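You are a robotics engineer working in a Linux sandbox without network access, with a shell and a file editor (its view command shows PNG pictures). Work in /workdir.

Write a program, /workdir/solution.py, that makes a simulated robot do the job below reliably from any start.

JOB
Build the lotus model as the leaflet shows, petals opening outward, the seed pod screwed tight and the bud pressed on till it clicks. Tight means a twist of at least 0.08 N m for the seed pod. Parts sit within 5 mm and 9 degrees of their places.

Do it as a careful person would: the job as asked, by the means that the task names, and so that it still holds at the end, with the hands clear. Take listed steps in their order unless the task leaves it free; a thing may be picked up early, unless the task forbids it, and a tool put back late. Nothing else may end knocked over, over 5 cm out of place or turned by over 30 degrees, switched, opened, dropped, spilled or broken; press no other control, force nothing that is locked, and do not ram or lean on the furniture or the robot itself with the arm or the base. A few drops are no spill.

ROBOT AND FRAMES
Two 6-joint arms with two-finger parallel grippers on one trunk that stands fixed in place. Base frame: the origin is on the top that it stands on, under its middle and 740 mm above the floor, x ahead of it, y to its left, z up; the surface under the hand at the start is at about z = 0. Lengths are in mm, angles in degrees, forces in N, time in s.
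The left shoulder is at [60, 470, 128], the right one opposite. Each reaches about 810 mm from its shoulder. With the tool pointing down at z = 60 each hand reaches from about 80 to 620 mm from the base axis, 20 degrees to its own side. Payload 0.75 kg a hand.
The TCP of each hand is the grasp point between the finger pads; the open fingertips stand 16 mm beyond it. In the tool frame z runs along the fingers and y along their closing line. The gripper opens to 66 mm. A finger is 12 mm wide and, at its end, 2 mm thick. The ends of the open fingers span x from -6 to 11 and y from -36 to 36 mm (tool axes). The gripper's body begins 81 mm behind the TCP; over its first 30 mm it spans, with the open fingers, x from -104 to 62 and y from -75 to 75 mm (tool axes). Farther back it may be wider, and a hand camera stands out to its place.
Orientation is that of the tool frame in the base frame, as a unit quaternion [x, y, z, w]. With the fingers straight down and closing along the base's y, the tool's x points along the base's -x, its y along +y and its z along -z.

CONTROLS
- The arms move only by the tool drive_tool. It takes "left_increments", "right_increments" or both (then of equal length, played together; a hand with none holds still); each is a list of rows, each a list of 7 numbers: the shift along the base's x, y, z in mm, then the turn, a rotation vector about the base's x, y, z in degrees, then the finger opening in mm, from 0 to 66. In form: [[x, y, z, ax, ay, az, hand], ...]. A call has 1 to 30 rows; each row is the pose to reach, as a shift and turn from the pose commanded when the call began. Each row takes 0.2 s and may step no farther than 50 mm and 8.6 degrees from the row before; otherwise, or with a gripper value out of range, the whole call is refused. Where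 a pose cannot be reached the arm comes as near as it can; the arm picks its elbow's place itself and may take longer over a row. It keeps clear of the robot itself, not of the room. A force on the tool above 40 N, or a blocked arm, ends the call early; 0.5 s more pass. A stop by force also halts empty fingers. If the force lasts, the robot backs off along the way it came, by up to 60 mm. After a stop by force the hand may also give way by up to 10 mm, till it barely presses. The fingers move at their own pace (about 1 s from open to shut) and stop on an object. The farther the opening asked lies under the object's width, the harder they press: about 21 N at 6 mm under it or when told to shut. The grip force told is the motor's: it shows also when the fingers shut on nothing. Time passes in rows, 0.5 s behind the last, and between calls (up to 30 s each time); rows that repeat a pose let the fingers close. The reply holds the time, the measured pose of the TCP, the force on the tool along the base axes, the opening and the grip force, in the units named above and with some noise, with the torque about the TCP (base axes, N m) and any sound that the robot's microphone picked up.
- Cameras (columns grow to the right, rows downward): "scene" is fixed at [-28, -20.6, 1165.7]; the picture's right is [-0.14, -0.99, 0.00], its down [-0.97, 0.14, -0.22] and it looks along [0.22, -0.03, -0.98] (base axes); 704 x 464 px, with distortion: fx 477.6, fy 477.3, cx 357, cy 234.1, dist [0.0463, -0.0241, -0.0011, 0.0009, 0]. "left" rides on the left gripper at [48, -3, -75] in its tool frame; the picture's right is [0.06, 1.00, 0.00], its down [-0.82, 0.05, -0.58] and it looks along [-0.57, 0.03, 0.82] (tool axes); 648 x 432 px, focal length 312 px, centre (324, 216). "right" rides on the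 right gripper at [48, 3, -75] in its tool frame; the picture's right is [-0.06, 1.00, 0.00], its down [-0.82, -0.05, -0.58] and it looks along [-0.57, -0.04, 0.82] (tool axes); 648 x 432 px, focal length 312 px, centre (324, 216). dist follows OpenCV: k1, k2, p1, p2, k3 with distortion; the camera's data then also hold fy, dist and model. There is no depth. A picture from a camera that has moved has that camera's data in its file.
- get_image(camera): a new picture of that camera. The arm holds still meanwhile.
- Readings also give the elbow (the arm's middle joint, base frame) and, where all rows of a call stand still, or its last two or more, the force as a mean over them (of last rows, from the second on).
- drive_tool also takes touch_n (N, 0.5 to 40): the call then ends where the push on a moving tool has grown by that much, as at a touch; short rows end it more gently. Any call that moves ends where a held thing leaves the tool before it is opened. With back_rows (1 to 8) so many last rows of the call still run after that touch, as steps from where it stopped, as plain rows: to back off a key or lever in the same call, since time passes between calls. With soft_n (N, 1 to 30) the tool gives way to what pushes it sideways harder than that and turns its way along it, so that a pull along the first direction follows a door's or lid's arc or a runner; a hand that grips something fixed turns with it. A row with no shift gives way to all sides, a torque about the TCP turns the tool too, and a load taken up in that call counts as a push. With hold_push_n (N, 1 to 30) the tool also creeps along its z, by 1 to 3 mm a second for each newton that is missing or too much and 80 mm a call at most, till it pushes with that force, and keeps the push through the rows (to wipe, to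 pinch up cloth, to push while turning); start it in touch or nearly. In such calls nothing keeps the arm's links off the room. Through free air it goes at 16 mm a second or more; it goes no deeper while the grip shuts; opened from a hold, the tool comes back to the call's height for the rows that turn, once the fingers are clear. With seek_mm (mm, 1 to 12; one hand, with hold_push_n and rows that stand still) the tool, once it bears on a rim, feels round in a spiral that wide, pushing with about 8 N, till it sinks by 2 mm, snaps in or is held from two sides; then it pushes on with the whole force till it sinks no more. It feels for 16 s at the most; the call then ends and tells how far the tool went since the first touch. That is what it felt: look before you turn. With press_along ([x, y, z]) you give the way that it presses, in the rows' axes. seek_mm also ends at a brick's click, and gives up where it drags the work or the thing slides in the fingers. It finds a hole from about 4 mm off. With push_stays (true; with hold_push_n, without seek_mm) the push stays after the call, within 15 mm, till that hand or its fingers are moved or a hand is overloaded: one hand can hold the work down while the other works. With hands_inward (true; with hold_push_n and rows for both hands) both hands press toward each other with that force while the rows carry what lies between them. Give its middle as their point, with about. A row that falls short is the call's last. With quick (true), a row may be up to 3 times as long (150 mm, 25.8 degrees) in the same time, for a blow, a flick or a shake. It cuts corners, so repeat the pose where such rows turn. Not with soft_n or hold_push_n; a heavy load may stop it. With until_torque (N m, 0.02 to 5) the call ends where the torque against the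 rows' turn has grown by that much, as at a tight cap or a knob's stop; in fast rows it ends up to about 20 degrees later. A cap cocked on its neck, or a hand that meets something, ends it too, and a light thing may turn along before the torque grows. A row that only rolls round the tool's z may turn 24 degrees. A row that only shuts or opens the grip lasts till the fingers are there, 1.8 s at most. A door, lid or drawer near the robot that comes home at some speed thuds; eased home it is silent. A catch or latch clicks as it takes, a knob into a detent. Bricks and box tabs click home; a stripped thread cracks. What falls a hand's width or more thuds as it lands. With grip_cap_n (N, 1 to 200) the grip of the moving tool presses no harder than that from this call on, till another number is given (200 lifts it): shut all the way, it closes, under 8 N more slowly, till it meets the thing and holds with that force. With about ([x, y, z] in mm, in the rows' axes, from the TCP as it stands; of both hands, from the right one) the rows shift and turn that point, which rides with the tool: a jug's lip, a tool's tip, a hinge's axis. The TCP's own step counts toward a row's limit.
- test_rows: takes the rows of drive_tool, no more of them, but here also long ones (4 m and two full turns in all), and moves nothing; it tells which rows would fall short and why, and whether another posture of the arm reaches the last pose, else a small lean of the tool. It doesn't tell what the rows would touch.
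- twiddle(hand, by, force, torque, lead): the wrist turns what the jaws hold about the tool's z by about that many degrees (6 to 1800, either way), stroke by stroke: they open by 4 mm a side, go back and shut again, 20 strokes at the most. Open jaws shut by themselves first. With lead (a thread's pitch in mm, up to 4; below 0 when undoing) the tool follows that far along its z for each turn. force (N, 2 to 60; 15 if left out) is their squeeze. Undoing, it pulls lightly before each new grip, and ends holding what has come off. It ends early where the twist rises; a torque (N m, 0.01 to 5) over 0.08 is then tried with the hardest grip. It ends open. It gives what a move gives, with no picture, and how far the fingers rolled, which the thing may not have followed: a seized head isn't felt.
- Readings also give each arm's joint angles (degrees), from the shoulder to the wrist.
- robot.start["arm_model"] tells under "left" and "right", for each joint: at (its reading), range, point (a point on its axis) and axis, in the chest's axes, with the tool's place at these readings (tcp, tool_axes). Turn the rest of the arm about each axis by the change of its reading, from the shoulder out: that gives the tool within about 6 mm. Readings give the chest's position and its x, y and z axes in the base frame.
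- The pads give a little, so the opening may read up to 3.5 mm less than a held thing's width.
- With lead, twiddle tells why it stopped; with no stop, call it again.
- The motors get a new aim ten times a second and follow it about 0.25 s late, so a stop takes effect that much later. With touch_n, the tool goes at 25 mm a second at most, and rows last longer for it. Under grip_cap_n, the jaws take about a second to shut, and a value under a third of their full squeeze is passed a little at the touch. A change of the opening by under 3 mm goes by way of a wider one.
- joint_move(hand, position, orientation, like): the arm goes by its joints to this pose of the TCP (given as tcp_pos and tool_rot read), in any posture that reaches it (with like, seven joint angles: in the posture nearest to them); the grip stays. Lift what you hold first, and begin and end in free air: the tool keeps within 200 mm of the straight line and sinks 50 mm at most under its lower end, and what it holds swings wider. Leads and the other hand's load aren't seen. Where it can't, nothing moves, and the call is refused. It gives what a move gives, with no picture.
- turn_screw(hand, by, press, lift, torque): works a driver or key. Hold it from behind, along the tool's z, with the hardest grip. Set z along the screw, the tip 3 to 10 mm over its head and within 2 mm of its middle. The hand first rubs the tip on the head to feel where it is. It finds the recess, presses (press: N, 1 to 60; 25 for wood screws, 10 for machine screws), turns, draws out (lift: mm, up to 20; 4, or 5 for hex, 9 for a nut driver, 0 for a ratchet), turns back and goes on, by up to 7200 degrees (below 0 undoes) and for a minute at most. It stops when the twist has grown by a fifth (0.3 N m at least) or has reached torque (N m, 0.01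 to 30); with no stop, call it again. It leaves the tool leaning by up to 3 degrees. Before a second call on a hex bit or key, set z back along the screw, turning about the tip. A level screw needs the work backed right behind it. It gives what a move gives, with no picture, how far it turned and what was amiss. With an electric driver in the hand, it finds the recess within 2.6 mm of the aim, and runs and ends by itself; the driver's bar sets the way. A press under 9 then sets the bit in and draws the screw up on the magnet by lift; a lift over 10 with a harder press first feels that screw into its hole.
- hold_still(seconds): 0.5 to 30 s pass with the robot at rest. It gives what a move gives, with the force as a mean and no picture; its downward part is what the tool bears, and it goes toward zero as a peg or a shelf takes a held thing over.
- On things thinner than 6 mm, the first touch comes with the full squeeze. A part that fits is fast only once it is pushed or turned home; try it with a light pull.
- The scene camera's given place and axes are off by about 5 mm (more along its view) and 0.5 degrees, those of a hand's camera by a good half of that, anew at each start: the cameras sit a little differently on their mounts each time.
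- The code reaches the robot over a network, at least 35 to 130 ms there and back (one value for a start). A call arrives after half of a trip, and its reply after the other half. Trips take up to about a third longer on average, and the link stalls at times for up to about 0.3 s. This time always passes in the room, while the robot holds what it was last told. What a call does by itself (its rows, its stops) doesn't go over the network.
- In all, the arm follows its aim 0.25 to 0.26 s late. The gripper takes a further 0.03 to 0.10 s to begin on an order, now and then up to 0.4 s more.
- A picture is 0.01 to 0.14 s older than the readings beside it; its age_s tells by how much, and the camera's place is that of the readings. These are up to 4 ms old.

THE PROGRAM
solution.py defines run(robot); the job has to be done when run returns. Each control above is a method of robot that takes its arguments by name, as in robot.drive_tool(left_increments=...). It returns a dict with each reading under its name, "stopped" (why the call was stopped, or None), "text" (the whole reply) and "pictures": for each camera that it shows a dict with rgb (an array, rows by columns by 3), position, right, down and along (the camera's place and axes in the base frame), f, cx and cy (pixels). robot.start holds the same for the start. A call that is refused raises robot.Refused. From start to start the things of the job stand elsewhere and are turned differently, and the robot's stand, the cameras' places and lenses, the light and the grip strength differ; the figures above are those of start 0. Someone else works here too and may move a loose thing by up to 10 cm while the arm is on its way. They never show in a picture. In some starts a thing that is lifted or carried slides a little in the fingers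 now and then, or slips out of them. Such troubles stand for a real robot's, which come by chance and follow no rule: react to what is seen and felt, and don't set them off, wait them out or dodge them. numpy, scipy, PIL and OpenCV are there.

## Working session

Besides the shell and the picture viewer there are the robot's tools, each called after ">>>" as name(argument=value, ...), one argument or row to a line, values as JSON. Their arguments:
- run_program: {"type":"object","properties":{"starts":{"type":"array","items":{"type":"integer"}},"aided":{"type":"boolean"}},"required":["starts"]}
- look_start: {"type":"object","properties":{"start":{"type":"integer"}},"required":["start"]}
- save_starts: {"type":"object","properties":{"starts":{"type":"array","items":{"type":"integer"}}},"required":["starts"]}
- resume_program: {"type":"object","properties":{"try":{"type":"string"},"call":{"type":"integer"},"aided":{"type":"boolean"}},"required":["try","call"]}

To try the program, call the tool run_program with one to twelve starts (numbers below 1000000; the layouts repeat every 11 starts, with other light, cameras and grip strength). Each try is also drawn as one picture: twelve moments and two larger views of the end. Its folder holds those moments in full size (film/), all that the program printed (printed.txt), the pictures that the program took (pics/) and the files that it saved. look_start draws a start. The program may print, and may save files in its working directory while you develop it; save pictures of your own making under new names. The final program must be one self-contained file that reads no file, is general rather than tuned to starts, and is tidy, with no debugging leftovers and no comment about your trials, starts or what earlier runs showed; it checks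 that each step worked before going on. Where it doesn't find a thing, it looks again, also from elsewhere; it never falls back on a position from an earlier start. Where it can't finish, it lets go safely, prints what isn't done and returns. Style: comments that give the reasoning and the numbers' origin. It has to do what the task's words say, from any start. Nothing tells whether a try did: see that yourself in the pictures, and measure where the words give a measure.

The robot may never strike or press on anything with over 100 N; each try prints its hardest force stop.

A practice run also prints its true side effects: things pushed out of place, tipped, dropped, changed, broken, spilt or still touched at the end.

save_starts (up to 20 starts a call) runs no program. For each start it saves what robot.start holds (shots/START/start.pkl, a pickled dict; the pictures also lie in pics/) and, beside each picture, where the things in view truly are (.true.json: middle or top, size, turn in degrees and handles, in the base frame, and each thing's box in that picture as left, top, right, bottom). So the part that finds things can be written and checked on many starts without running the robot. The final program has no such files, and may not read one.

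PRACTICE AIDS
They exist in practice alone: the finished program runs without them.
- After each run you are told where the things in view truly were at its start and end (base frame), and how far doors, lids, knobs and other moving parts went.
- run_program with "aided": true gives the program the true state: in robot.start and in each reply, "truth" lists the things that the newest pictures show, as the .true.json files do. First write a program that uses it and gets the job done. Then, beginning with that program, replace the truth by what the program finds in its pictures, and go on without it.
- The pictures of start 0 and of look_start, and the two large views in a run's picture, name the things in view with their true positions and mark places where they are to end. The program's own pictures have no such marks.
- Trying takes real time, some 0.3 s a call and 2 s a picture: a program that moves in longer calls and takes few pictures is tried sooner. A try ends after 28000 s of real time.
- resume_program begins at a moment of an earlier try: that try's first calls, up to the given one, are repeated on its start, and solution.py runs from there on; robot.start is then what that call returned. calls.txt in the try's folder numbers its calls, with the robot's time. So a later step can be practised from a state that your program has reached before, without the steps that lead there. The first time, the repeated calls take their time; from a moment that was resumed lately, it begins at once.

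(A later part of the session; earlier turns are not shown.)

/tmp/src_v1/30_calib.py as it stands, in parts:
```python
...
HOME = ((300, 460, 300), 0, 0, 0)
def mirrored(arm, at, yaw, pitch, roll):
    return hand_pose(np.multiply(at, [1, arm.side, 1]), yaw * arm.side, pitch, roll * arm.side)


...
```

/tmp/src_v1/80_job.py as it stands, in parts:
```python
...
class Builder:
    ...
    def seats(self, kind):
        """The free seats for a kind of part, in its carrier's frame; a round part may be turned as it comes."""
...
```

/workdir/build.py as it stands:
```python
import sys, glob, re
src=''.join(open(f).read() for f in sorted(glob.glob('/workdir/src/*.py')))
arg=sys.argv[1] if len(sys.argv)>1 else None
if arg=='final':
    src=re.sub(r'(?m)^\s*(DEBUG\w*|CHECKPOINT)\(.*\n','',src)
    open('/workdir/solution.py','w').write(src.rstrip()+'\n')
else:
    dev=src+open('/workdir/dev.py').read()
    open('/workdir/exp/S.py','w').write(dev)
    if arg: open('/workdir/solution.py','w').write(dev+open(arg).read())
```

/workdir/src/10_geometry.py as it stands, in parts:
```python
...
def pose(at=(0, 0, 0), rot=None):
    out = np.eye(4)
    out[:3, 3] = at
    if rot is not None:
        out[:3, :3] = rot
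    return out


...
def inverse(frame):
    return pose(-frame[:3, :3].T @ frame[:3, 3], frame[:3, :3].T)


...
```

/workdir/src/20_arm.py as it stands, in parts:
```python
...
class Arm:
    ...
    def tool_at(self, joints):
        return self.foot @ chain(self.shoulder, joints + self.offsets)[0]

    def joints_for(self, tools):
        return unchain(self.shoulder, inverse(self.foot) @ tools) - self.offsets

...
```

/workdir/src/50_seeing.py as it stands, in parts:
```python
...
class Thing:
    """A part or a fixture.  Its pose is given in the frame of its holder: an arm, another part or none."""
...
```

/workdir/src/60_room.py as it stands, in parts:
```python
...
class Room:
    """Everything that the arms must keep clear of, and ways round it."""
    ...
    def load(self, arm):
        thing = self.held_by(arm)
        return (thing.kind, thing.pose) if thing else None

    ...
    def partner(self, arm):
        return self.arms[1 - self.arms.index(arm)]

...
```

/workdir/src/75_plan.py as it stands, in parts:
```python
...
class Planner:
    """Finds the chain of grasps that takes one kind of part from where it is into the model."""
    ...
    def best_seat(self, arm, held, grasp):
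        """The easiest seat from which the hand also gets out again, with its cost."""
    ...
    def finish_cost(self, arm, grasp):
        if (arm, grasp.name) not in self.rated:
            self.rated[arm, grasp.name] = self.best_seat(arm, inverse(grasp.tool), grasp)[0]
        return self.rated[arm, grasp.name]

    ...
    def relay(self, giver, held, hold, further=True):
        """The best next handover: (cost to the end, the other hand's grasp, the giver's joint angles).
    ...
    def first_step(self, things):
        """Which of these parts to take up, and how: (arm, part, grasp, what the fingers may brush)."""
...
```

```bash
cd /workdir; cat src/80_job.py dev.py; cat exp/e7.py; cat exp/d1.py exp/d3.py exp/dry.py exp/g4.py
```

```text
# ---------------------------------------------------------------- the job

LOOSE_PARTS = ["ring", "pod", "bud"] + ["large", "small"] * 6
# Each part's joint: what carries it, its seats in that part's frame, and how far it goes in.
JOINTS = {"leaf": ("base", [pose((*HOLES["leaf"], BASE_TOP - 22))], 22),
          "stem": ("base", [pose((*HOLES["stem"], BASE_TOP - 22)) @ turned(Z, 60 * k) for k in range(6)], 22),
          "ring": ("stem", [pose(Z * HUB_TOP)], POST_TOP - HUB_TOP + 9),
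          "pod": ("stem", [pose(Z * POST_TOP)], STUD_TOP - POST_TOP + 3),
          "large": ("stem", [slot @ pose(Z * -12) for slot in SLOTS["large"]], 12),
          "small": ("stem", [slot @ pose(Z * -12) for slot in SLOTS["small"]], 12),
          "stalk": ("base", [pose((*HOLES["stalk"], BASE_TOP - 22))], 22),
          "bud": ("stalk", [pose(Z * STALK_SHOULDER)], STALK_TOP - STALK_SHOULDER)}


class Builder:
    def __init__(self, robot):
        self.link = Link(robot)
        self.arms, self.room = self.link.arms, Room(self.link)
        self.things = self.room.things

    def the(self, kind):
        return next((thing for thing in self.things if thing.kind == kind), None)

    def take_stock(self):
        views = survey(self.link)
        points = calibrate(self.arms, views)
        for arm in self.arms:
            arm.white = table_colour([view for view in views if view.arm is arm])
        self.things.append(find_leaflet(points, views))
        self.things += search(["left tray", "right tray", "base", "leaf", "stem", "stalk"], views, self.things, (0, -680, 0), (660, 680, 150))
        self.things += search(LOOSE_PARTS, views, self.things, (0, -680, 0), (660, 680, 80))
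        trays = np.array([thing.pose[:3, 3] for thing in self.things if "tray" in thing.kind])
        self.room.table = trays[:, 2].mean()
        self.room.right_wall, self.room.back_wall = trays[:, 1].min() - 405, trays[:, 0].mean() + 400
        DEBUG('stock', *['%s %s %.2f' % (t.kind, t.middle.round().astype(int).tolist(), t.support) for t in self.things[3:]])

    def park(self, arm):
        home = arm.joints_for(mirrored(arm, *HOME))
        if abs(arm.joints - home)[:3].max() > 8:
            self.room.travel(arm, home)

    def seats(self, kind):
        """The free seats for a kind of part, in its carrier's frame; a round part may be turned as it comes."""
        carrier, seats, _ = JOINTS[kind]
        taken = [thing.pose[:3, 3] for thing in self.things if thing.kind == kind and thing.holder is self.the(carrier)]
        seats = [seat for seat in seats if all(norm(seat[:2, 3] - at[:2]) > 6 for at in taken)]
        if kind in NECKS and kind != "stem":
            seats = [seat @ turned(Z, yaw) for seat in seats for yaw in range(0, 360, 15)]
        return seats

    def fittings(self, arm, kind, held, width):
        """The seats that this arm can fill with the part held so, as (cost, seat), easiest first."""
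        seats, carrier, depth = self.seats(kind), self.the(JOINTS[kind][0]).place(), JOINTS[kind][2]
        tools = [carrier @ seat @ inverse(held) for seat in seats]
        costs = self.room.postures(arm, tools, width + 5, margin=1.0)[1]
        for k in np.flatnonzero(np.isfinite(costs)):
            costs[k] += self.room.postures(arm, [shifted(tools[k], Z * (depth + 12))], width, (kind, held))[1][0] / 2
        return [(costs[k], seats[k]) for k in np.argsort(costs) if np.isfinite(costs[k])]

    def picks(self, arm, thing):
        """The grasps by which this arm can pick the part up, as (cost, grasp), easiest first."""
        found = []
        for opening, group in itertools.groupby(sorted(grasps(thing.kind), key=lambda g: g.opening), lambda g: g.opening):
            group = list(group)
            costs = self.room.postures(arm, [thing.place() @ grasp.tool for grasp in group], opening, skip=[thing], margin=0.8)[1]
            found += [(cost + grasp.cost, grasp) for cost, grasp in zip(costs, group) if np.isfinite(cost)]
        return sorted(found, key=lambda option: option[0])

    def direct(self, thing):
        """The easiest way to pick a part up and fit it with the same grasp: (cost, arm, grasp), or None."""
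        best = None
        for arm in self.arms:
            known = {}
            for cost, grasp in self.picks(arm, thing):
                if best and cost > best[0]:
                    break
                if thing.kind in BLADES and grasp.tool[1, 1] < 0:
                    continue
                key = grasp.name if thing.kind != "stem" else grasp
                if key not in known:
                    known[key] = self.fittings(arm, thing.kind, inverse(grasp.tool), grasp.width)
                if known[key] and (not best or cost + known[key][0][0] < best[0]):
                    joints = arm.joints_for(thing.place() @ grasp.tool)
                    if self.room.way_out(arm, joints, grasp.opening, 50):
                        best = (cost + known[key][0][0], arm, grasp)
        return best

    def pick(self, arm, thing, grasp):
        room = self.room
        self.park(room.partner(arm))
        arm.gap = max(grasp.opening, 50)
        room.travel(arm, room.way_out(arm, arm.joints_for(thing.place() @ grasp.tool), grasp.opening, 50)[-1], rest=2)
        view, before = self.link.look(arm), thing.pose
        fit({thing: [4, 4, 1.5, 3, 3, 4]}, [view], self.things, COARSE[2:] + (0.6,))
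        DEBUG('pick look', thing.kind, grasp.name, moved=twist_between(before, thing.pose), support=thing.support, doubt=thing.doubt)
        DEBUG_VIEW('pick ' + thing.kind, view, [thing], self.things)
        if thing.support < 0.4:
            raise Failed("the %s is not where it was" % thing.kind)
        goal = thing.place() @ grasp.tool
        path = room.way_out(arm, arm.joints_for(goal), grasp.opening, 28)
        arm.gap = grasp.opening
        arm.follow(path[::-1], 0.4)
        arm.settle(goal @ pose(inverse(goal)[:3, :3] @ (arm.tool_at(path[0]) - goal)[:3, 3]), slack=(1.2, 1.2, 2.5, 1.5))
        arm.slide_to(goal, 0.2)
        ok = arm.settle(goal, (3, 0, 12), slack=(0.7, 0.7, 0.9, 1.5), tries=4)
        arm.grip(0)
        DEBUG('gripped', ok, twist_between(goal, arm.tool), opening=arm.opening, width=grasp.width)
        thing.pass_to(arm)
        arm.slide_to(shifted(arm.tool, Z * 40), 0.3, rest=2)
        view, before = self.link.look(arm), thing.pose
        fit({thing: [2, 2, 2, 5, 8, 5]}, [view], self.things, COARSE[1:] + (0.6,))
        DEBUG('in hand', moved=twist_between(before, thing.pose), support=thing.support, opening=arm.opening, doubt=thing.doubt)
        DEBUG_VIEW('held ' + thing.kind, view, [thing], self.things)

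# ======================= development only
import pickle as _pk, time as _time, os as _os, traceback as _tb
np.set_printoptions(precision=2, suppress=True, linewidth=170)
_REC = None
def DEBUG(tag, *a, **k):
    t = '%4d %5.0f' % (_REC.n, _REC.t) if _REC else ''
    print(t, tag, *[np.round(x, 2) if isinstance(x, (float, np.floating)) else x for x in a], *['%s=%s' % (n, np.round(v, 2) if isinstance(v, (float, np.floating)) else v) for n, v in k.items()], flush=True)
class Recorder:
    def __init__(s, robot):
        global _REC
        s._r = robot; s.start = robot.start; s.Refused = robot.Refused; s.n = 0; s.t = robot.start.get('time', 0); _REC = s
        s._f = open('rec.pkl', 'wb'); _pk.dump(robot.start, s._f); s.truth = robot.start.get('truth'); s.seen = set(robot.start)
    def __getattr__(s, name):
        def f(**kw):
            r = getattr(s._r, name)(**kw); s.n += 1; s.t = r.get('time', s.t); s.truth = r.get('truth', s.truth)
            o = {k: v for k, v in r.items() if k != 'text'}
            if 'pictures' in o: o['pictures'] = {c: dict(p, rgb=cv2.imencode('.png', p['rgb'], [cv2.IMWRITE_PNG_COMPRESSION, 1])[1]) for c, p in o['pictures'].items()}
            _pk.dump((name, kw, o), s._f); s._f.flush()
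            extra = {k: v for k, v in r.items() if k not in s.seen and k not in ('taken', 'truth', 'pictures') and 'allow a turn' not in k and 'mean force' not in k and 'so far' not in k}
            if extra or r['stopped']: DEBUG('   reply', name, r['stopped'], extra)
            return r
        return f
def checkpoint(name, obj):
    _publish()
    link = obj.link if hasattr(obj, 'link') else obj; r = link.robot; link.robot = None
    _pk.dump((_REC.n, obj), open(name + '.ck', 'wb')); link.robot = r; DEBUG('checkpoint', name)
class _U(_pk.Unpickler):
    def find_class(s, m, n): return globals()[n] if n in globals() and isinstance(globals()[n], type) else super().find_class(m, n)
def restore(path, robot=None):
    n, obj = _U(open(path, 'rb')).load(); link = obj.link if hasattr(obj, 'link') else obj; link.robot = robot
    if robot is not None: robot.n = n
    return obj
import sys as _sys, types as _types
def _publish():
    m = _sys.modules.setdefault('S', _types.ModuleType('S'))
    for k, v in list(globals().items()):
        if isinstance(v, type) and v.__module__ in (__name__, 'S'): v.__module__ = 'S'; setattr(m, k, v)

def records(run):
    f = open('/workdir/runs/%s/rec.pkl' % run, 'rb'); start = _pk.load(f)
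    def gen():
        while True:
            try: name, kw, r = _pk.load(f)
            except EOFError: return
            yield name, kw, r
    return start, gen()
def unpack(r):
    if 'pictures' in r: r = dict(r, pictures={c: dict(p, rgb=cv2.imdecode(p['rgb'], 1)) for c, p in r['pictures'].items()})
    return r
class Replay:
    class Refused(Exception): pass
    def __init__(s, run): s.start, s.g = records(run); s.n = 0
    def __getattr__(s, name):
        def f(**kw):
            n, k, r = next(s.g); s.n += 1
            assert n == name, (s.n, n, name)
            return unpack(r)
        return f
def all_views(run, link, first=0, skip=0):
    """views of a recorded run with the calibration of link; dict call number -> View"""
    start, g = records(run); out = {}
    for a in link.arms: a.read(start)
    for n, (name, kw, r) in enumerate(g, first + 1):
        if 'left_tcp_pos' in r:
            for a in link.arms: a.read(r)
        if name == 'get_image' and kw['camera'] != 'scene' and n > skip:
            a = link.arms[HANDS.index(kw['camera'])]; out[n] = View(a, unpack(r)['pictures'][a.name]); out[n].truth = r.get('truth')
    return out

class Fake:
    """replays the first n calls of a run, then moves ideally and repeats the last picture"""
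    class Refused(Exception): pass
    def __init__(s, run, n): s.rp = Replay(run); s.start = s.rp.start; s.left = n; s.last = s.start; s.pic = dict(s.start['pictures'])
    def __getattr__(s, name):
        def f(**kw):
            if s.left > 0:
                s.left -= 1; r = getattr(s.rp, name)(**kw)
                if 'left_tcp_pos' in r: s.last = r
                return r
            if name == 'get_image': return dict(stopped=None, pictures=s.pic)
            r = dict(s.last); r['stopped'] = None
            for h in HANDS:
                rows = kw.get(h + '_increments')
                if rows:
                    sh = np.array([60, 470 if h == 'left' else -470, 128.]); j = np.array(r[h + '_joint angles'])[READ_SLOTS] * READ_SIGNS[h]; T0 = chain(sh, j)[0]; prev = T0
                    for row in rows:
                        T = nudged(T0, np.array(row[:6])); d = twist_between(prev, T); prev = T
                        assert norm(d[:3]) <= 50 and norm(d[3:]) <= 8.6, d
                        j = unchain(sh, T, j)
                    q = np.zeros(7); q[READ_SLOTS] = j * READ_SIGNS[h]
                    r.update({h + '_joint angles': list(q), h + '_tcp_pos': list(T[:3, 3]), h + '_tool_rot': list(Rotation.from_matrix(T[:3, :3]).as_quat()), h + '_opening': rows[-1][6]})
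                    r['time'] += 0.2 * len(rows) + 0.5
            s.last = r; return r
        return f

_LAST = {}
def DEBUG_FIT(things, views, normal, shifts):
    _LAST['shifts'] = shifts
    c = np.linalg.inv(normal)
    for i, t in enumerate(things): t.doubt = np.sqrt(np.diag(c))[6 * i:6 * i + 6]
def DEBUG_VIEW(tag, view, things, others=()):
    if _REC is None: return
    im = cv2.resize(view.rgb, None, fx=2, fy=2, interpolation=cv2.INTER_CUBIC)
    for th in things:
        T = th.place(view); p, a, k = th.shape.outline(apply(inverse(T), view.eye), 1.5); P = apply(T, p)
        ok = view.frames(P); ok[ok] = unhidden(view.eye, (P + 2 * unit(view.eye - P))[ok], blockers(view, [o for o in others if o is not th]))
        for q, kk in zip(view.project(P[ok]) * 2 + .5, k[ok]): im[int(q[1] + .5):int(q[1] + 2.5), int(q[0] + .5):int(q[0] + 2.5)] = [(255, 0, 0), (0, 0, 255), (0, 255, 255)][kk]
    _os.makedirs('dv', exist_ok=True); cv2.imwrite('dv/%04d_%s.jpg' % (_REC.n, tag.replace(' ', '_')), im[..., ::-1], [cv2.IMWRITE_JPEG_QUALITY, 88])
def CHECKPOINT(name, obj):
    if _REC: checkpoint(name, obj)
def insert_probe(b, arm, thing):
    room, link = b.room, b.link; kind = thing.kind
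    carrier = b.the(JOINTS[kind][0]); depth = JOINTS[kind][2]; base = b.the('base')
    opts = b.fittings(arm, kind, thing.pose, arm.opening)
    if not opts: raise Failed('no seat')
    seat = opts[0][1]; views = []
    goal = lambda up: shifted(carrier.place() @ seat, Z * up) @ inverse(thing.pose)
    tip = thing.pose[:3, 3]
    for up in (depth + 22, depth + 4):
        if not views: room.travel(arm, arm.joints_for(goal(up)), rest=2)
        else:
            arm.slide_to(goal(up), 0.2); n = _REC.n; ok = arm.settle(goal(up), tip, (0.5, 0.5, 1, 1)); DEBUG('  settle', ok, _REC.n - n)
        views.append(link.look(arm)); a, c = thing.pose, carrier.place()
        top = carrier.carriers()[-1]
        fit({thing: [1, 1, 1, 2, 2, 2], carrier: [2, 2, 0.7, 0.3, 0.3, 2]}, views, b.things, COARSE[2:] + (0.6,))
        DEBUG('  hover', up, held=twist_between(a, thing.pose), sup=thing.support, car=twist_between(c, carrier.place()), csup=carrier.support)
        DEBUG_VIEW('hover ' + kind, views[-1], [thing, carrier], b.things)
    n = _REC.n; ok = arm.settle(goal(depth + 2.5), thing.pose[:3, 3], (0.3, 0.3, 0.8, 1)); DEBUG('  settle', ok, _REC.n - n)
    def state(tag):
        e = twist_between(carrier.place() @ seat, thing.place()); DEBUG('    ' + tag, e[:3] @ (carrier.place() @ seat)[:3, :3], e[3:].round(1), 'F', arm.force, 'pull', arm.pull(), 'op', arm.opening); return e
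    state('start'); stall = 0; z = depth + 2.5
    for k in range(14):
        z -= 3
        aims = arm.aims_along([arm.joints_for(goal(z))], gain=12.0); r = link.drive({arm: [(arm.aim + aims[0]) / 2, aims[0]]}, free=False)
        e = state('z %.0f' % z)
        if e[2] - z > (9 if kind in BLADES else 5 if kind == 'pod' else 16) or r['stopped']: break
    v = link.look(arm); a = thing.pose; fit({thing: [2, 2, 2, 5, 5, 5], carrier: [1, 1, 0.5, 0.3, 0.3, 1]}, [v], b.things, COARSE[2:] + (0.6,))
    DEBUG('  pressed', held=twist_between(a, thing.pose), sup=thing.support); DEBUG_VIEW('pressed ' + kind, v, [thing, carrier], b.things); state('seen')
    if kind == 'pod' and angle_between(arm.tool[:3, 2], -Z) < 5:
        r = link.call('twiddle', hand=arm.name, by=1800, force=15, torque=0.12, lead=1.0); arm.forget_aim(); DEBUG('twiddle', r['text'][-700:]); state('twiddled')
    thing.pass_to(carrier); w = arm.opening if kind != 'pod' else 32
    arm.forget_aim(); link.drive({arm: [arm.aim]}); arm.grip(w + 8)
    path = room.way_out(arm, arm.joints, arm.opening, 45) or arm.line(arm.joints, arm.tool @ pose(Z * -45)); arm.follow(path, 0.3, rest=2)
    v = link.look(arm); fit({thing: [2, 2, 3, 5, 5, 5], carrier: [1, 1, 0.5, 0.3, 0.3, 1]}, [v], b.things, COARSE[1:] + (0.6,))
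    DEBUG_VIEW('left ' + kind, v, [thing, carrier], b.things); state('left sup %.2f' % thing.support)

def run(robot):
    robot = Recorder(robot); b = Builder(robot); b.take_stock(); checkpoint('stock', b)
    for kind in ['leaf', 'stem', 'ring', 'pod'] + ['large'] * 3 + ['small'] * 2 + ['stalk', 'bud']:
        if JOINTS[kind][0] != 'base' and b.the(JOINTS[kind][0]).holder is None: continue
        plans = [(b.direct(t), t) for t in b.things if t.kind == kind and t.holder is None and not hasattr(t, 'bad')]
        plans = [p for p in plans if p[0]]
        if not plans: DEBUG('NO PLAN', kind); continue
        (cost, arm, grasp), thing = min(plans, key=lambda p: p[0][0]); DEBUG('=====', kind, arm.name, cost)
        try:
            b.pick(arm, thing, grasp); insert_probe(b, arm, thing)
        except Exception:
            _tb.print_exc(file=_sys.stdout); thing.bad = 1
            if thing.holder is arm: return
        checkpoint('after_%s%d' % (kind, robot.n), b)
    for arm in b.arms: b.park(arm)
from g4 import *
import time,S
verbose=len(sys.argv)==2
if not verbose: S.DEBUG=lambda *a,**k:0
NAMES={'blue':'base','bud':'stalk','flower':'stem','large':'large','small':'small','yellow':'ring','round':'leaf'}
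for s in map(int,sys.argv[1:]):
    link=survey_of(s); V=link.views; t0=time.process_time()
    known=[find_leaflet(link.pts,V)]; t1=time.process_time()
    known+=search(['left tray','right tray','base','leaf','stem','stalk'],V,known,(0,-680,0),(660,680,150)); t2=time.process_time()
    known+=search(['ring','pod','bud']+['large','small']*6,V,known,(0,-680,0),(660,680,80)); t3=time.process_time()
    tr=truth('009_start%d'%s); out=[]; used=[]; off=[th for th in known if th.kind=='base'][0].middle-[t for t in tr if 'base' in t['name']][0]['centre']
    for th in known:
        m=[(norm(th.middle-t['centre']),t) for t in tr if NAMES[t['name'].split()[0]]==th.kind]; tilt=angle_between(th.pose[:3,2],Z)
        if m:
            d,t=min(m,key=lambda x:x[0]); used.append(t)
            if verbose or th.support<.6 or abs(tilt-t['tilt'])>3 or norm(th.middle-t['centre']-off)>6: out.append('%s %.2f d%s t%+.0f'%(th.kind,th.support,(th.middle-t['centre']).round().astype(int).tolist(),tilt-t['tilt']))
        elif th.support<.6 or th.kind in('pod','bud'): out.append('%s %.2f @%s t%.0f'%(th.kind,th.support,th.middle.round().astype(int).tolist(),tilt))
    out+=['MISSED %s %s'%(t['name'],t['centre']) for t in tr if not any(t is u for u in used)]
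    print('L',s%11,len(known),'t %.1f %.1f %.1f'%(t1-t0,t2-t1,t3-t2),'; '.join(out).replace(', ',','))
    pickle.dump((link,known),open('/tmp/known%d.pkl'%s,'wb'))
    if verbose: whole([V[k] for k in (0,4,7,9,19,20,22,24,26)],known,'../v/a.png',others=known)
from g4 import *
import time,S
S.DEBUG=lambda *a,**k:0
def builder(s):
    link,known=pickle.load(open('/tmp/known%d.pkl'%s,'rb'))
    b=Builder.__new__(Builder); b.link=link; b.arms=link.arms; b.room=Room(link); b.things=b.room.things
    for t in known: b.things.append(Thing(t.kind,t.pose))
    trays=np.array([t.pose[:3,3] for t in b.things if 'tray' in t.kind]); b.room.table=trays[:,2].mean(); b.room.right_wall,b.room.back_wall=trays[:,1].min()-405,trays[:,0].mean()+400
    for a in b.arms: a.joints=a.joints_for(mirrored(a,*HOME))
    return b
if __name__=='__main__':
  for s in map(int,sys.argv[1:]):
    b=builder(s); out=[]; t0=time.process_time()
    for kind in ['leaf','stem','ring','pod']+['large']*6+['small']*6+['stalk','bud']:
        ts=[t for t in b.things if t.kind==kind and t.holder is None]
        if not ts: continue
        plans=[(b.direct(t),t) for t in ts]; plans=[p for p in plans if p[0]]; car=b.the(JOINTS[kind][0])
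        if plans:
            (c,arm,g),t=min(plans,key=lambda p:p[0][0]); seat=b.fittings(arm,kind,inverse(g.tool),g.width)[0][1]; out.append('%s %s %s %.1f'%(kind,arm.name[0],g.name.replace('across ','').replace('round ',''),c))
            if kind=='leaf': t1=time.process_time(); r=b.room.route(arm,b.room.way_out(arm,arm.joints_for(t.place()@g.tool),g.opening,50)[-1]); out.append('route %d %.2fs'%(len(r),time.process_time()-t1))
        else: t=ts[0]; seat=b.seats(kind)[0]; out.append('%s NONE(%d,%d)'%(kind,*[len(b.picks(a,t)) for a in b.arms]))
        t.holder,t.pose=car,seat
    print('L',s%11,'%.0fs'%(time.process_time()-t0),'; '.join(out))
import runpy,sys,os
os.makedirs('/tmp/dry',exist_ok=True); os.chdir('/tmp/dry')
g=runpy.run_path('/workdir/solution.py'); g['run'](g['Fake'](sys.argv[1],int(sys.argv[2])))
from g0 import *
def survey_of(s,run='009_start%d',ck='cal.ck'):
    link=restore('/workdir/runs/%s/%s'%(run%s,ck))
    for a in link.arms: a.white=table_colour([v for v in link.views if v.arm is a])
    for v in link.views:
        if not hasattr(v,'hands'):
            v.hands={a:(v.joints if a is v.arm else a.joints_for(mirrored(a,*HOME)),66.) for a in link.arms}; v.white=None
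        v.locate()
    return link
def drawer(things,others=(),spacing=1.5):
    def draw(t,proj,v):
        for th in things:
            T=th.place(v); p,a,k=th.shape.outline(apply(inverse(T),v.eye),spacing); P=apply(T,p)
            ok=unhidden(v.eye,P+2*unit(v.eye-P),blockers(v,[o for o in others if o is not th]))
            for q,kk in zip(proj(P[ok]),k[ok]):
                if 0<=q[0]<t.shape[1]-1 and 0<=q[1]<t.shape[0]-1: t[int(q[1]+.5),int(q[0]+.5)]=[(255,0,0),(0,0,255),(0,255,255)][kk]
    return draw
def whole(views,things,out,cols=3,s=.8,others=()):
    d=drawer(things,others,2.5); tiles=[]
    for v in views:
        t=cv2.resize(v.rgb,None,fx=s,fy=s); d(t,lambda p:(v.project(p)+.5)*s-.5,v); tiles.append(t)
    while len(tiles)%cols: tiles.append(np.zeros_like(tiles[0]))
    cv2.imwrite(out,np.vstack([np.hstack(tiles[i:i+cols]) for i in range(0,len(tiles),cols)])[...,::-1])
```

View /workdir/start0/pics/000_scene.png

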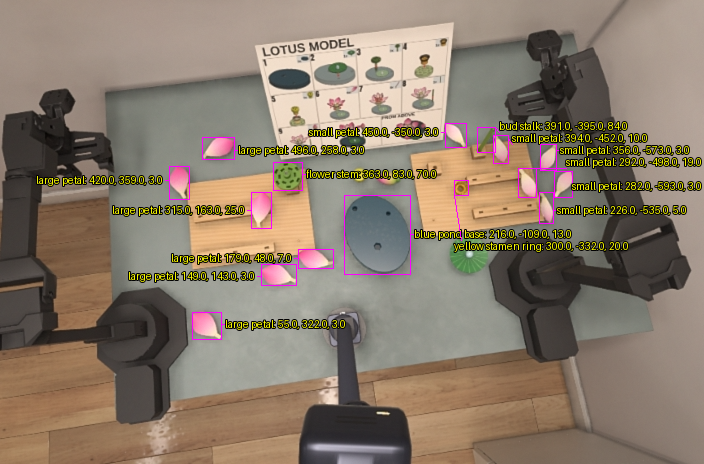

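```bash
cd /workdir; ls runs/010_start22 runs/010_start22/dv | head -100; export OMP_NUM_THREADS=1 OPENBLAS_NUM_THREADS=1; cat exp/g0.py
```

```text
runs/010_start22:
after_large268.ck
after_large312.ck
after_leaf109.ck
after_pod227.ck
after_ring194.ck
after_stem145.ck
calls.txt
dv
film
film.png
pics
printed.txt
rec.pkl
solution.py
stock.ck

runs/010_start22/dv:
0065_pick_leaf.jpg
0071_held_leaf.jpg
0073_hover_leaf.jpg
0083_hover_leaf.jpg
0105_pressed_leaf.jpg
0109_left_leaf.jpg
0112_pick_stem.jpg
0118_held_stem.jpg
0121_hover_stem.jpg
0127_hover_stem.jpg
0141_pressed_stem.jpg
0145_left_stem.jpg
0149_pick_ring.jpg
0158_held_ring.jpg
0160_hover_ring.jpg
0167_hover_ring.jpg
0190_pressed_ring.jpg
0194_left_ring.jpg
0196_pick_pod.jpg
0202_held_pod.jpg
0204_hover_pod.jpg
0208_hover_pod.jpg
0222_pressed_pod.jpg
0227_left_pod.jpg
0230_pick_large.jpg
0241_held_large.jpg
0244_hover_large.jpg
0250_hover_large.jpg
0264_pressed_large.jpg
0268_left_large.jpg
0272_pick_large.jpg
0283_held_large.jpg
0286_hover_large.jpg
0289_hover_large.jpg
0308_pressed_large.jpg
0312_left_large.jpg
0315_pick_large.jpg
0326_held_large.jpg
import sys; sys.path.insert(0,'/workdir/exp')
from S import *
import pickle
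def load(run):
    link=restore('/workdir/runs/%s/cal.ck'%run); V=all_views(run,link); tags=pickle.load(open('/workdir/runs/%s/tags.pkl'%run,'rb'))
    return link,V,tags
def sheet(views,at,half_mm,out,cols=6,px=260,draw=None,labels=None):
    tiles=[]
    for k,v in enumerate(views):
        c=v.project(np.array(at,float)); d=((np.array(at)-v.camera[:3,3])@v.camera[:3,2]); h=half_mm*v.f/d
        up=v.project(np.array(at,float)+[0,0,5])-c; a=math.atan2(up[0],-up[1])
        if norm(up)<0.5*5*v.f/d*0.3: a=math.pi
        s=px/2/h; R=np.array([[math.cos(a),math.sin(a)],[-math.sin(a),math.cos(a)]])*s
        M=np.c_[R,px/2-R@c]
        t=cv2.warpAffine(v.rgb,M,(px,px),flags=cv2.INTER_CUBIC)
        if draw: draw(t,lambda p:v.project(p)@M[:,:2].T+M[:,2],v)
        cv2.putText(t,str(labels[k] if labels else k),(3,14),0,0.5,(255,0,0),1)
        tiles.append(t)
    while len(tiles)%cols: tiles.append(np.zeros_like(tiles[0]))
    im=np.vstack([np.hstack(tiles[i:i+cols]) for i in range(0,len(tiles),cols)])
    cv2.imwrite(out,im[...,::-1])
def truth(run):
    st,g=records(run); seen={}
    def add(ts):
        for t in ts or []: seen.setdefault((t['name'],round(t['centre'][0]/8),round(t['centre'][1]/8)) if 'petal' in t['name'] else t['name'],t)
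    add(st.get('truth'))
    for n,(name,kw,r) in enumerate(g):
        if n>62: break
        add(r.get('truth'))
    return list(seen.values())
```

```bash
cd /workdir; export OMP_NUM_THREADS=1 OPENBLAS_NUM_THREADS=1
cp src/80_job.py /tmp/80_job_old.py; echo "" > src/80_job.py
sed -i 's/j = unchain(sh, T, j)/j = unchain(sh, T)/' dev.py
python3 build.py; cd exp
sed -i 's/^NAMES=/TN=/; s/NAMES\[t/TN[t/' d1.py
(python3 d1.py 11 12 13 14 15 16 > /tmp/d1a.txt 2>&1 &) ; python3 d1.py 17 18 19 20 21 > /tmp/d1b.txt 2>&1; sleep 25; cat /tmp/d1a.txt /tmp/d1b.txt
```

```text
L 0 22 t 0.2 9.3 13.0 leaflet 0.33 @[540,-110,131] t0; pod 0.76 @[368,-89,16] t0; bud 0.71 @[354,-161,14] t101
L 1 22 t 0.2 8.8 13.1 leaflet 0.31 @[623,91,130] t0; pod 0.80 @[365,181,13] t75; bud 0.64 @[475,55,29] t0
L 2 22 t 0.2 7.9 13.4 leaflet 0.32 @[616,-36,134] t0; base 0.55 d[3,3,1] t+0; pod 0.83 @[324,451,18] t1; ring 0.47 d[4,2,0] t+1; bud 0.57 @[257,-247,38] t1
L 3 22 t 0.2 8.7 13.9 leaflet 0.32 @[621,54,129] t0; pod 0.88 @[483,278,12] t77; large 0.59 d[6,-2,-2] t-1; bud 0.62 @[139,-113,29] t1
L 4 22 t 0.2 7.6 13.5 leaflet 0.39 @[609,50,130] t0; pod 0.85 @[199,22,15] t1; bud 0.70 @[363,-28,15] t89
L 5 22 t 0.2 8.0 12.6 leaflet 0.31 @[617,58,133] t0; pod 0.88 @[335,446,23] t0; large 0.54 d[-2,2,0] t+1; bud 0.72 @[451,-177,39] t1
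L 6 22 t 0.2 8.9 14.4 leaflet 0.31 @[623,-33,130] t0; base 0.56 d[7,1,-1] t+1; pod 0.76 @[174,187,17] t2; ring 0.52 d[9,3,-2] t+2; bud 0.58 @[337,-405,21] t100
L 7 22 t 0.2 8.2 14.5 leaflet 0.33 @[619,69,134] t0; pod 0.84 @[216,209,16] t1; bud 0.70 @[229,-108,29] t1
L 8 22 t 0.2 8.2 14.7 leaflet 0.29 @[615,39,131] t1; pod 0.80 @[421,350,23] t0; bud 0.74 @[186,-219,30] t0
L 9 22 t 0.2 9.4 11.9 leaflet 0.29 @[600,-2,130] t0; pod 0.78 @[103,351,16] t1; ring 0.55 d[0,1,-1] t+2; bud 0.69 @[183,-99,29] t0
L 10 22 t 0.2 9.0 15.3 leaflet 0.28 @[617,16,132] t1; pod 0.80 @[179,209,16] t0; bud 0.65 @[189,-41,29] t1
```

```bash
cd /workdir/exp; cat > d3.py <<'EOF'
from g4 import *
import time,S
S.DEBUG=lambda *a,**k:0
def room_of(s):
    link,known=pickle.load(open('/tmp/known%d.pkl'%s,'rb'))
    room=Room(link)
    for t in known: room.things.append(Thing(t.kind,t.pose))
    trays=np.array([t.pose[:3,3] for t in room.things if 'tray' in t.kind]); room.table=trays[:,2].mean(); room.right_wall,room.back_wall=trays[:,1].min()-405,trays[:,0].mean()+400
    for a in room.arms: a.joints=a.joints_for(mirrored(a,*HOME)); a.opening=66
    return room
short=lambda g:g.name.replace('across ','a').replace('round ','r').replace(' ',',')
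if __name__=='__main__':
  for s in map(int,sys.argv[1:]):
    room=room_of(s); out=[]; t0=time.process_time()
    for kind in ['leaf','stem','ring','pod']+['large']*6+['small']*6+['stalk','bud']:
        ts=[t for t in room.things if t.kind==kind and t.holder is None]
        if not ts: continue
        t1=time.process_time(); P=Planner(room,kind)
        try:
            arm,t,g,br=P.first_step(ts); txt='%s %s%s %s'%(kind,arm.name[0],'!'*bool(br),short(g))
            for n in range(4):
                c=P.finish_cost(arm,g)
                if c<=HANDOVER+3: break
                c2,g2,j=P.relay(arm,inverse(g.tool),g)
                if c<=c2: break
                txt+=' >%s %s'%(arm.tool_at(j)[:3,3].round().astype(int).tolist() if 0 else '',short(g2)); arm,g=room.partner(arm),g2
            c,seat=P.best_seat(arm,inverse(g.tool),g); txt+=' %s%.1f'%(arm.name[0],c)
        except Failed as e: t=ts[0]; seat=None; txt='%s FAIL'%kind
        if seat is None: seat=P.seats[0]
        out.append(txt+' (%.0fs)'%(time.process_time()-t1))
        t.holder,t.pose=P.carrier,seat
    print('L',s%11,'%.0fs'%(time.process_time()-t0),'; '.join(out),flush=True)
EOF
export OMP_NUM_THREADS=1 OPENBLAS_NUM_THREADS=1; timeout 500 python3 d3.py 11
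```

```text
L 0 12s leaf r r1,-150,0 > r0,30,0 l1.0 (2s); stem l r0,15,30 l0.3 (1s); ring r r0,0,0 r0.0 (0s); pod r r0,0,0 r0.0 (0s); large l a0.55,-1,-15,1,8 > flat,1,0 r0.0 (1s); large l a0.55,1,-15,1,8 > flat,-1,0 r0.0 (1s); large l a0.65,1,-15,1,8 > flat,1,0 r0.1 (1s); large l a0.45,-1,-15,1,8 > flat,1,-15 r0.2 (1s); large l a0.55,1,0,1,5 > flat,-1,45 r3.4 (0s); large r! tab,1,-60,1,5 > flat,-1,30 l0.7 (0s); small r a0.55,-1,-15,1,5 > flat,1,0 l0.0 (1s); small r tab,-1,-15,1,5 > flat,1,0 l0.0 (1s); small r tab,-1,-15,1,2 > flat,-1,-30 l0.7 (1s); small r tab,1,-15,1,2 > a0.55,1,0,-1,8 > flat,1,0 r0.0 (1s); small r tab,1,-15,1,2 > a0.55,1,0,-1,8 > flat,1,0 r0.0 (1s); small FAIL (0s); stalk r r0,30,0 r0.0 (1s); bud r r0,75,0 r1.8 (1s)
```

```bash
cd /workdir/exp; export OMP_NUM_THREADS=1 OPENBLAS_NUM_THREADS=1; (python3 d3.py 12 13 14 15 16 > /tmp/d3a.txt 2>&1 &) ; python3 d3.py 17 18 19 20 21 > /tmp/d3b.txt 2>&1; sleep 8; cat /tmp/d3a.txt /tmp/d3b.txt | sed 's/ ([01]s)//g'
```

```text
L 1 14s leaf r r0,0,0 r0.0; stem l r0,0,0 l0.1; ring r r0,30,0 r0.8; pod l r0,-75,0 > r0,-135,0 > r0,0,0 l0.0; large l a0.55,1,0,1,8 > flat,1,0 r0.0; large r a0.55,-1,0,1,8 > flat,1,0 l0.0; large l a0.55,1,15,1,8 > end,180,0 > flat,-1,0 l0.0; large l a0.55,1,-15,1,8 > flat,-1,15 r0.4; large l a0.55,-1,15,1,8 > end,180,0 > flat,-1,15 l0.2; large l a0.45,-1,-15,1,8 > flat,-1,60 r3.2; small r a0.55,-1,15,1,5 > flat,1,-30 l0.7; small r a0.55,1,-15,1,5 > flat,1,0 l0.0; small r tab,-1,-30,1,5 > flat,1,0 l0.0; small r a0.55,1,-15,1,5 > flat,-1,0 l0.0; small r tab,-1,0,1,2 > flat,-1,30 l0.9; small l a0.55,1,-30,1,5 > flat,1,30 r0.7; stalk r r0,30,0 r0.0; bud l r0,30,0 l0.0
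L 2 12s leaf r r0,0,0 r0.0; stem l r0,0,45 l0.2; ring r r0,15,0 r0.2; pod l r0,0,0 l0.3; large l a0.55,1,-15,1,8 > flat,1,0 r0.0; large l a0.55,1,-15,1,8 > flat,-1,0 r0.0; large l a0.55,1,-15,1,8 > flat,-1,15 r0.6; large l a0.55,1,-15,1,8 > flat,-1,45 r1.7; large l a0.55,1,0,1,8 > flat,1,-45 r1.8; large l a0.55,-1,0,1,5 > end,180,0 > flat,-1,0 l0.0; small r a0.55,-1,0,1,8 > flat,1,0 l0.0; small r a0.55,-1,15,1,5 > flat,-1,-30 l0.7; small r tab,1,-15,1,2 > flat,1,0 l0.0; small r tab,1,-15,1,5 > flat,1,15 l0.2; small r tab,1,-30,1,2 > end,180,0 > flat,1,0 r0.0; small r! tab,1,-15,1,2 > a0.55,1,0,-1,8 > flat,1,15 r0.2; stalk r r0,30,0 r0.0; bud r r0,30,0 r0.0
L 3 11s leaf r r0,0,0 r0.0; stem l r0,0,30 l0.1; ring r r0,15,0 r0.4; pod l r0,-90,0 > r1,-90,0 > r0,0,0 l0.0; large l a0.55,-1,0,1,8 > flat,1,0 r0.0; large l a0.55,1,0,1,8 > flat,-1,-15 r0.3; large l a0.55,1,0,1,8 > flat,-1,15 r0.6; large l a0.55,-1,-15,1,8 > end,0,0 > flat,-1,0 l0.0; large l a0.55,-1,-15,1,8 > end,180,0 > flat,1,-15 l0.5; large l a0.45,1,-30,1,8 > flat,-1,60 r2.9; small r a0.55,1,0,1,5 > flat,1,0 l0.0; small r a0.55,-1,0,1,5 > flat,1,0 l0.0; small r tab,-1,-15,1,2 > flat,1,0 l0.0; small r tab,1,-15,1,2 > flat,-1,0 l0.0; small r a0.55,-1,-15,1,3 > flat,1,-30 l0.9; small l tab,-1,-45,1,2 > end,180,0 > flat,-1,30 l0.9; stalk r r0,30,0 r0.0; bud l r0,30,0 l0.0
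L 4 7s leaf r r0,30,0 r1.0; stem l r0,0,30 l0.2; ring r r0,30,0 r0.8; pod l r0,0,0 l0.3; large l a0.55,1,-15,1,8 > flat,1,0 r0.0; large l a0.55,1,-15,1,8 > flat,-1,0 r0.0; large l a0.55,1,-15,1,8 > flat,1,30 r1.2; large l a0.55,1,0,1,8 > flat,-1,-45 r1.7; large l a0.65,-1,15,1,8 > end,180,0 > flat,-1,0 l0.0; large l a0.55,-1,15,1,3 > end,180,0 > flat,-1,-30 l0.7; small r tab,1,-15,1,5 > flat,1,0 l0.0; small r a0.55,1,-15,1,5 > flat,1,0 l0.0; small r a0.45,1,-15,1,5 > flat,-1,0 l0.0; small r tab,1,-15,1,2 > flat,1,15 l0.3; small r tab,-1,-15,1,2 > flat,1,-30 l1.5; small r a0.55,1,-15,1,3 > end,0,0 > flat,1,15 r0.3; stalk r r0,30,0 r0.0; bud r r0,-120,0 > r0,30,0 l0.0
L 5 9s leaf r r0,30,0 r1.0; stem l r0,15,0 l0.0; ring r r0,30,0 r0.8; pod l r0,0,0 l0.0; large l a0.55,1,0,1,8 > flat,-1,0 r0.0; large l a0.55,-1,0,1,8 > flat,1,0 r0.2; large l a0.55,1,0,1,8 > flat,1,15 r0.4; large l a0.55,1,-15,1,8 > end,180,0 > flat,-1,0 l0.0; large l a0.55,-1,-15,1,8 > end,0,0 > flat,1,0 l0.0; large l a0.55,1,15,1,8 > end,180,0 > flat,-1,-15 l0.2; small r a0.55,1,-15,1,5 > flat,1,0 l0.0; small r a0.55,-1,0,1,5 > flat,1,0 l0.0; small r a0.55,1,15,1,5 > end,0,0 > flat,1,0 r0.0; small r a0.55,1,-15,1,5 > flat,-1,0 l0.0; small r a0.55,1,0,1,5 > flat,1,-15 l0.2; small r tab,1,-30,1,2 > end,0,0 > flat,1,15 r0.2; stalk r r0,30,0 r0.0; bud r r0,30,0 r0.0
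L 6 14s leaf r r0,0,0 r0.0 (2s); stem l r0,15,0 l0.0; ring r r0,15,0 r0.2; pod FAIL (2s); large l a0.55,1,0,1,8 > flat,1,0 r0.0; large l a0.55,1,0,1,8 > flat,-1,0 r0.0; large l a0.55,-1,0,1,8 > flat,1,-15 r0.3; large l a0.55,-1,-15,1,8 > flat,-1,-45 r1.7; large l a0.55,1,-15,1,8 > flat,-1,45 r2.0; large FAIL; small r a0.55,-1,15,1,5 > flat,1,-30 l0.7; small r a0.55,-1,15,1,5 > flat,-1,-30 l0.7; small r a0.55,-1,-15,1,5 > flat,1,0 l0.0; small l a0.55,1,0,1,5 > flat,1,0 r0.0; small r a0.55,1,-15,1,5 > flat,1,15 l0.2; small r tab,-1,-15,1,2 > a0.55,1,-15,-1,8 > flat,1,15 r0.2; stalk r r0,30,0 r0.0; bud r r0,75,0 r1.8
L 7 11s leaf r r0,-30,0 r1.0; stem l r0,0,0 l0.1; ring r r0,30,0 r0.8; pod l r0,0,0 l0.0; large l a0.55,1,0,1,8 > flat,1,0 r0.0; large l a0.55,1,0,1,8 > flat,-1,0 r0.0; large l a0.55,-1,0,1,8 > flat,1,30 r0.9; large l a0.55,-1,0,1,8 > flat,-1,-45 r1.7; large l a0.55,-1,-15,1,8 > end,0,0 > flat,-1,0 l0.0; large l a0.55,1,15,1,8 > end,180,0 > flat,-1,-15 l0.2; small r a0.55,1,0,1,5 > flat,1,0 l0.0; small r a0.55,-1,-15,1,5 > flat,1,0 l0.0; small r a0.55,-1,0,1,5 > flat,-1,0 l0.0; small l a0.55,-1,15,1,5 > flat,1,30 r0.7; small r a0.55,1,-15,1,3 > flat,1,15 l0.2; small r tab,-1,-30,1,2 > flat,1,-30 l0.7; stalk r r0,45,0 r0.4; bud l r0,30,0 l0.0
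L 8 12s leaf l r0,-15,0 l0.2; stem l r0,0,0 l0.1; ring r r0,30,0 r0.8; pod l r0,0,0 l0.0; large l flat,1,0 l0.0; large l a0.55,1,-15,1,8 > flat,1,-15 r0.2; large l a0.55,-1,-15,1,8 > flat,1,15 r0.2; large l a0.55,1,-15,1,8 > end,0,0 > flat,-1,0 l0.0; large l a0.55,-1,-30,1,8 > flat,-1,-60 r3.0; large l tab,1,-45,1,5 > end,180,0 > flat,-1,-30 l0.7; small r a0.45,-1,0,1,8 > flat,1,0 l0.0; small l a0.55,-1,-15,1,5 > flat,1,0 r0.0; small r a0.55,1,-15,1,5 > flat,1,0 l0.0; small r a0.45,1,-15,1,5 > flat,-1,0 l0.0; small r tab,-1,-30,1,2 > flat,1,-30 l0.8; small r a0.65,-1,-30,1,3 > flat,-1,30 l2.1; stalk r r0,45,0 r0.1; bud r r0,45,0 r0.1
L 9 12s leaf r r0,0,0 r0.0; stem l r0,15,0 l0.0; ring r r0,15,0 r0.2; pod FAIL; large l a0.55,-1,0,1,8 > flat,1,0 r0.0; large l a0.55,-1,-15,1,8 > flat,-1,0 r0.0; large l a0.55,1,-15,1,8 > flat,1,-15 r0.7; large l a0.55,-1,-15,1,8 > flat,1,-45 r1.7; large l a0.55,1,-15,1,8 > flat,-1,45 r2.0; large l tab,-1,-15,1,2 > a0.55,1,0,-1,8 > flat,-1,0 l0.0; small r a0.55,1,0,1,5 > flat,1,0 l0.0; small r a0.55,1,-15,1,5 > flat,1,0 l0.0; small r a0.55,1,-15,1,5 > flat,1,15 l0.2; small r a0.55,1,0,1,3 > flat,-1,-15 l0.3; small r tab,-1,-15,1,2 > a0.55,1,0,-1,8 > flat,1,0 r0.0; small r tab,1,-15,1,2 > a0.55,-1,0,-1,8 > flat,1,15 r0.2; stalk r r0,30,0 r0.0; bud r r0,30,0 r0.0
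L 10 14s leaf r r0,0,0 r0.0; stem l r0,15,0 l0.0; ring r r0,15,0 r0.4; pod l r0,0,0 l0.5; large l a0.55,1,0,1,8 > flat,1,0 r0.0; large l a0.55,1,0,1,8 > flat,-1,0 r0.0; large l a0.55,-1,0,1,8 > flat,1,-15 r0.3; large r a0.55,1,0,1,8 > flat,-1,0 l0.0; large l a0.55,1,-15,1,8 > flat,1,-45 r3.7; large l a0.55,1,15,1,5 > end,180,0 > flat,1,-45 l1.7 (2s); small r a0.55,1,0,1,5 > flat,1,0 l0.0; small r a0.55,1,0,1,5 > flat,1,0 l0.0; small r tab,1,15,-1,2 > flat,-1,-15 l0.2; small r a0.55,-1,0,1,5 > flat,1,15 l0.2; small r a0.55,1,-15,1,3 > end,180,0 > flat,1,0 r0.0; small r tab,-1,-45,1,2 > end,0,0 > flat,1,30 r0.7; stalk r r0,30,0 r0.0; bud r r0,30,0 r0.0
```

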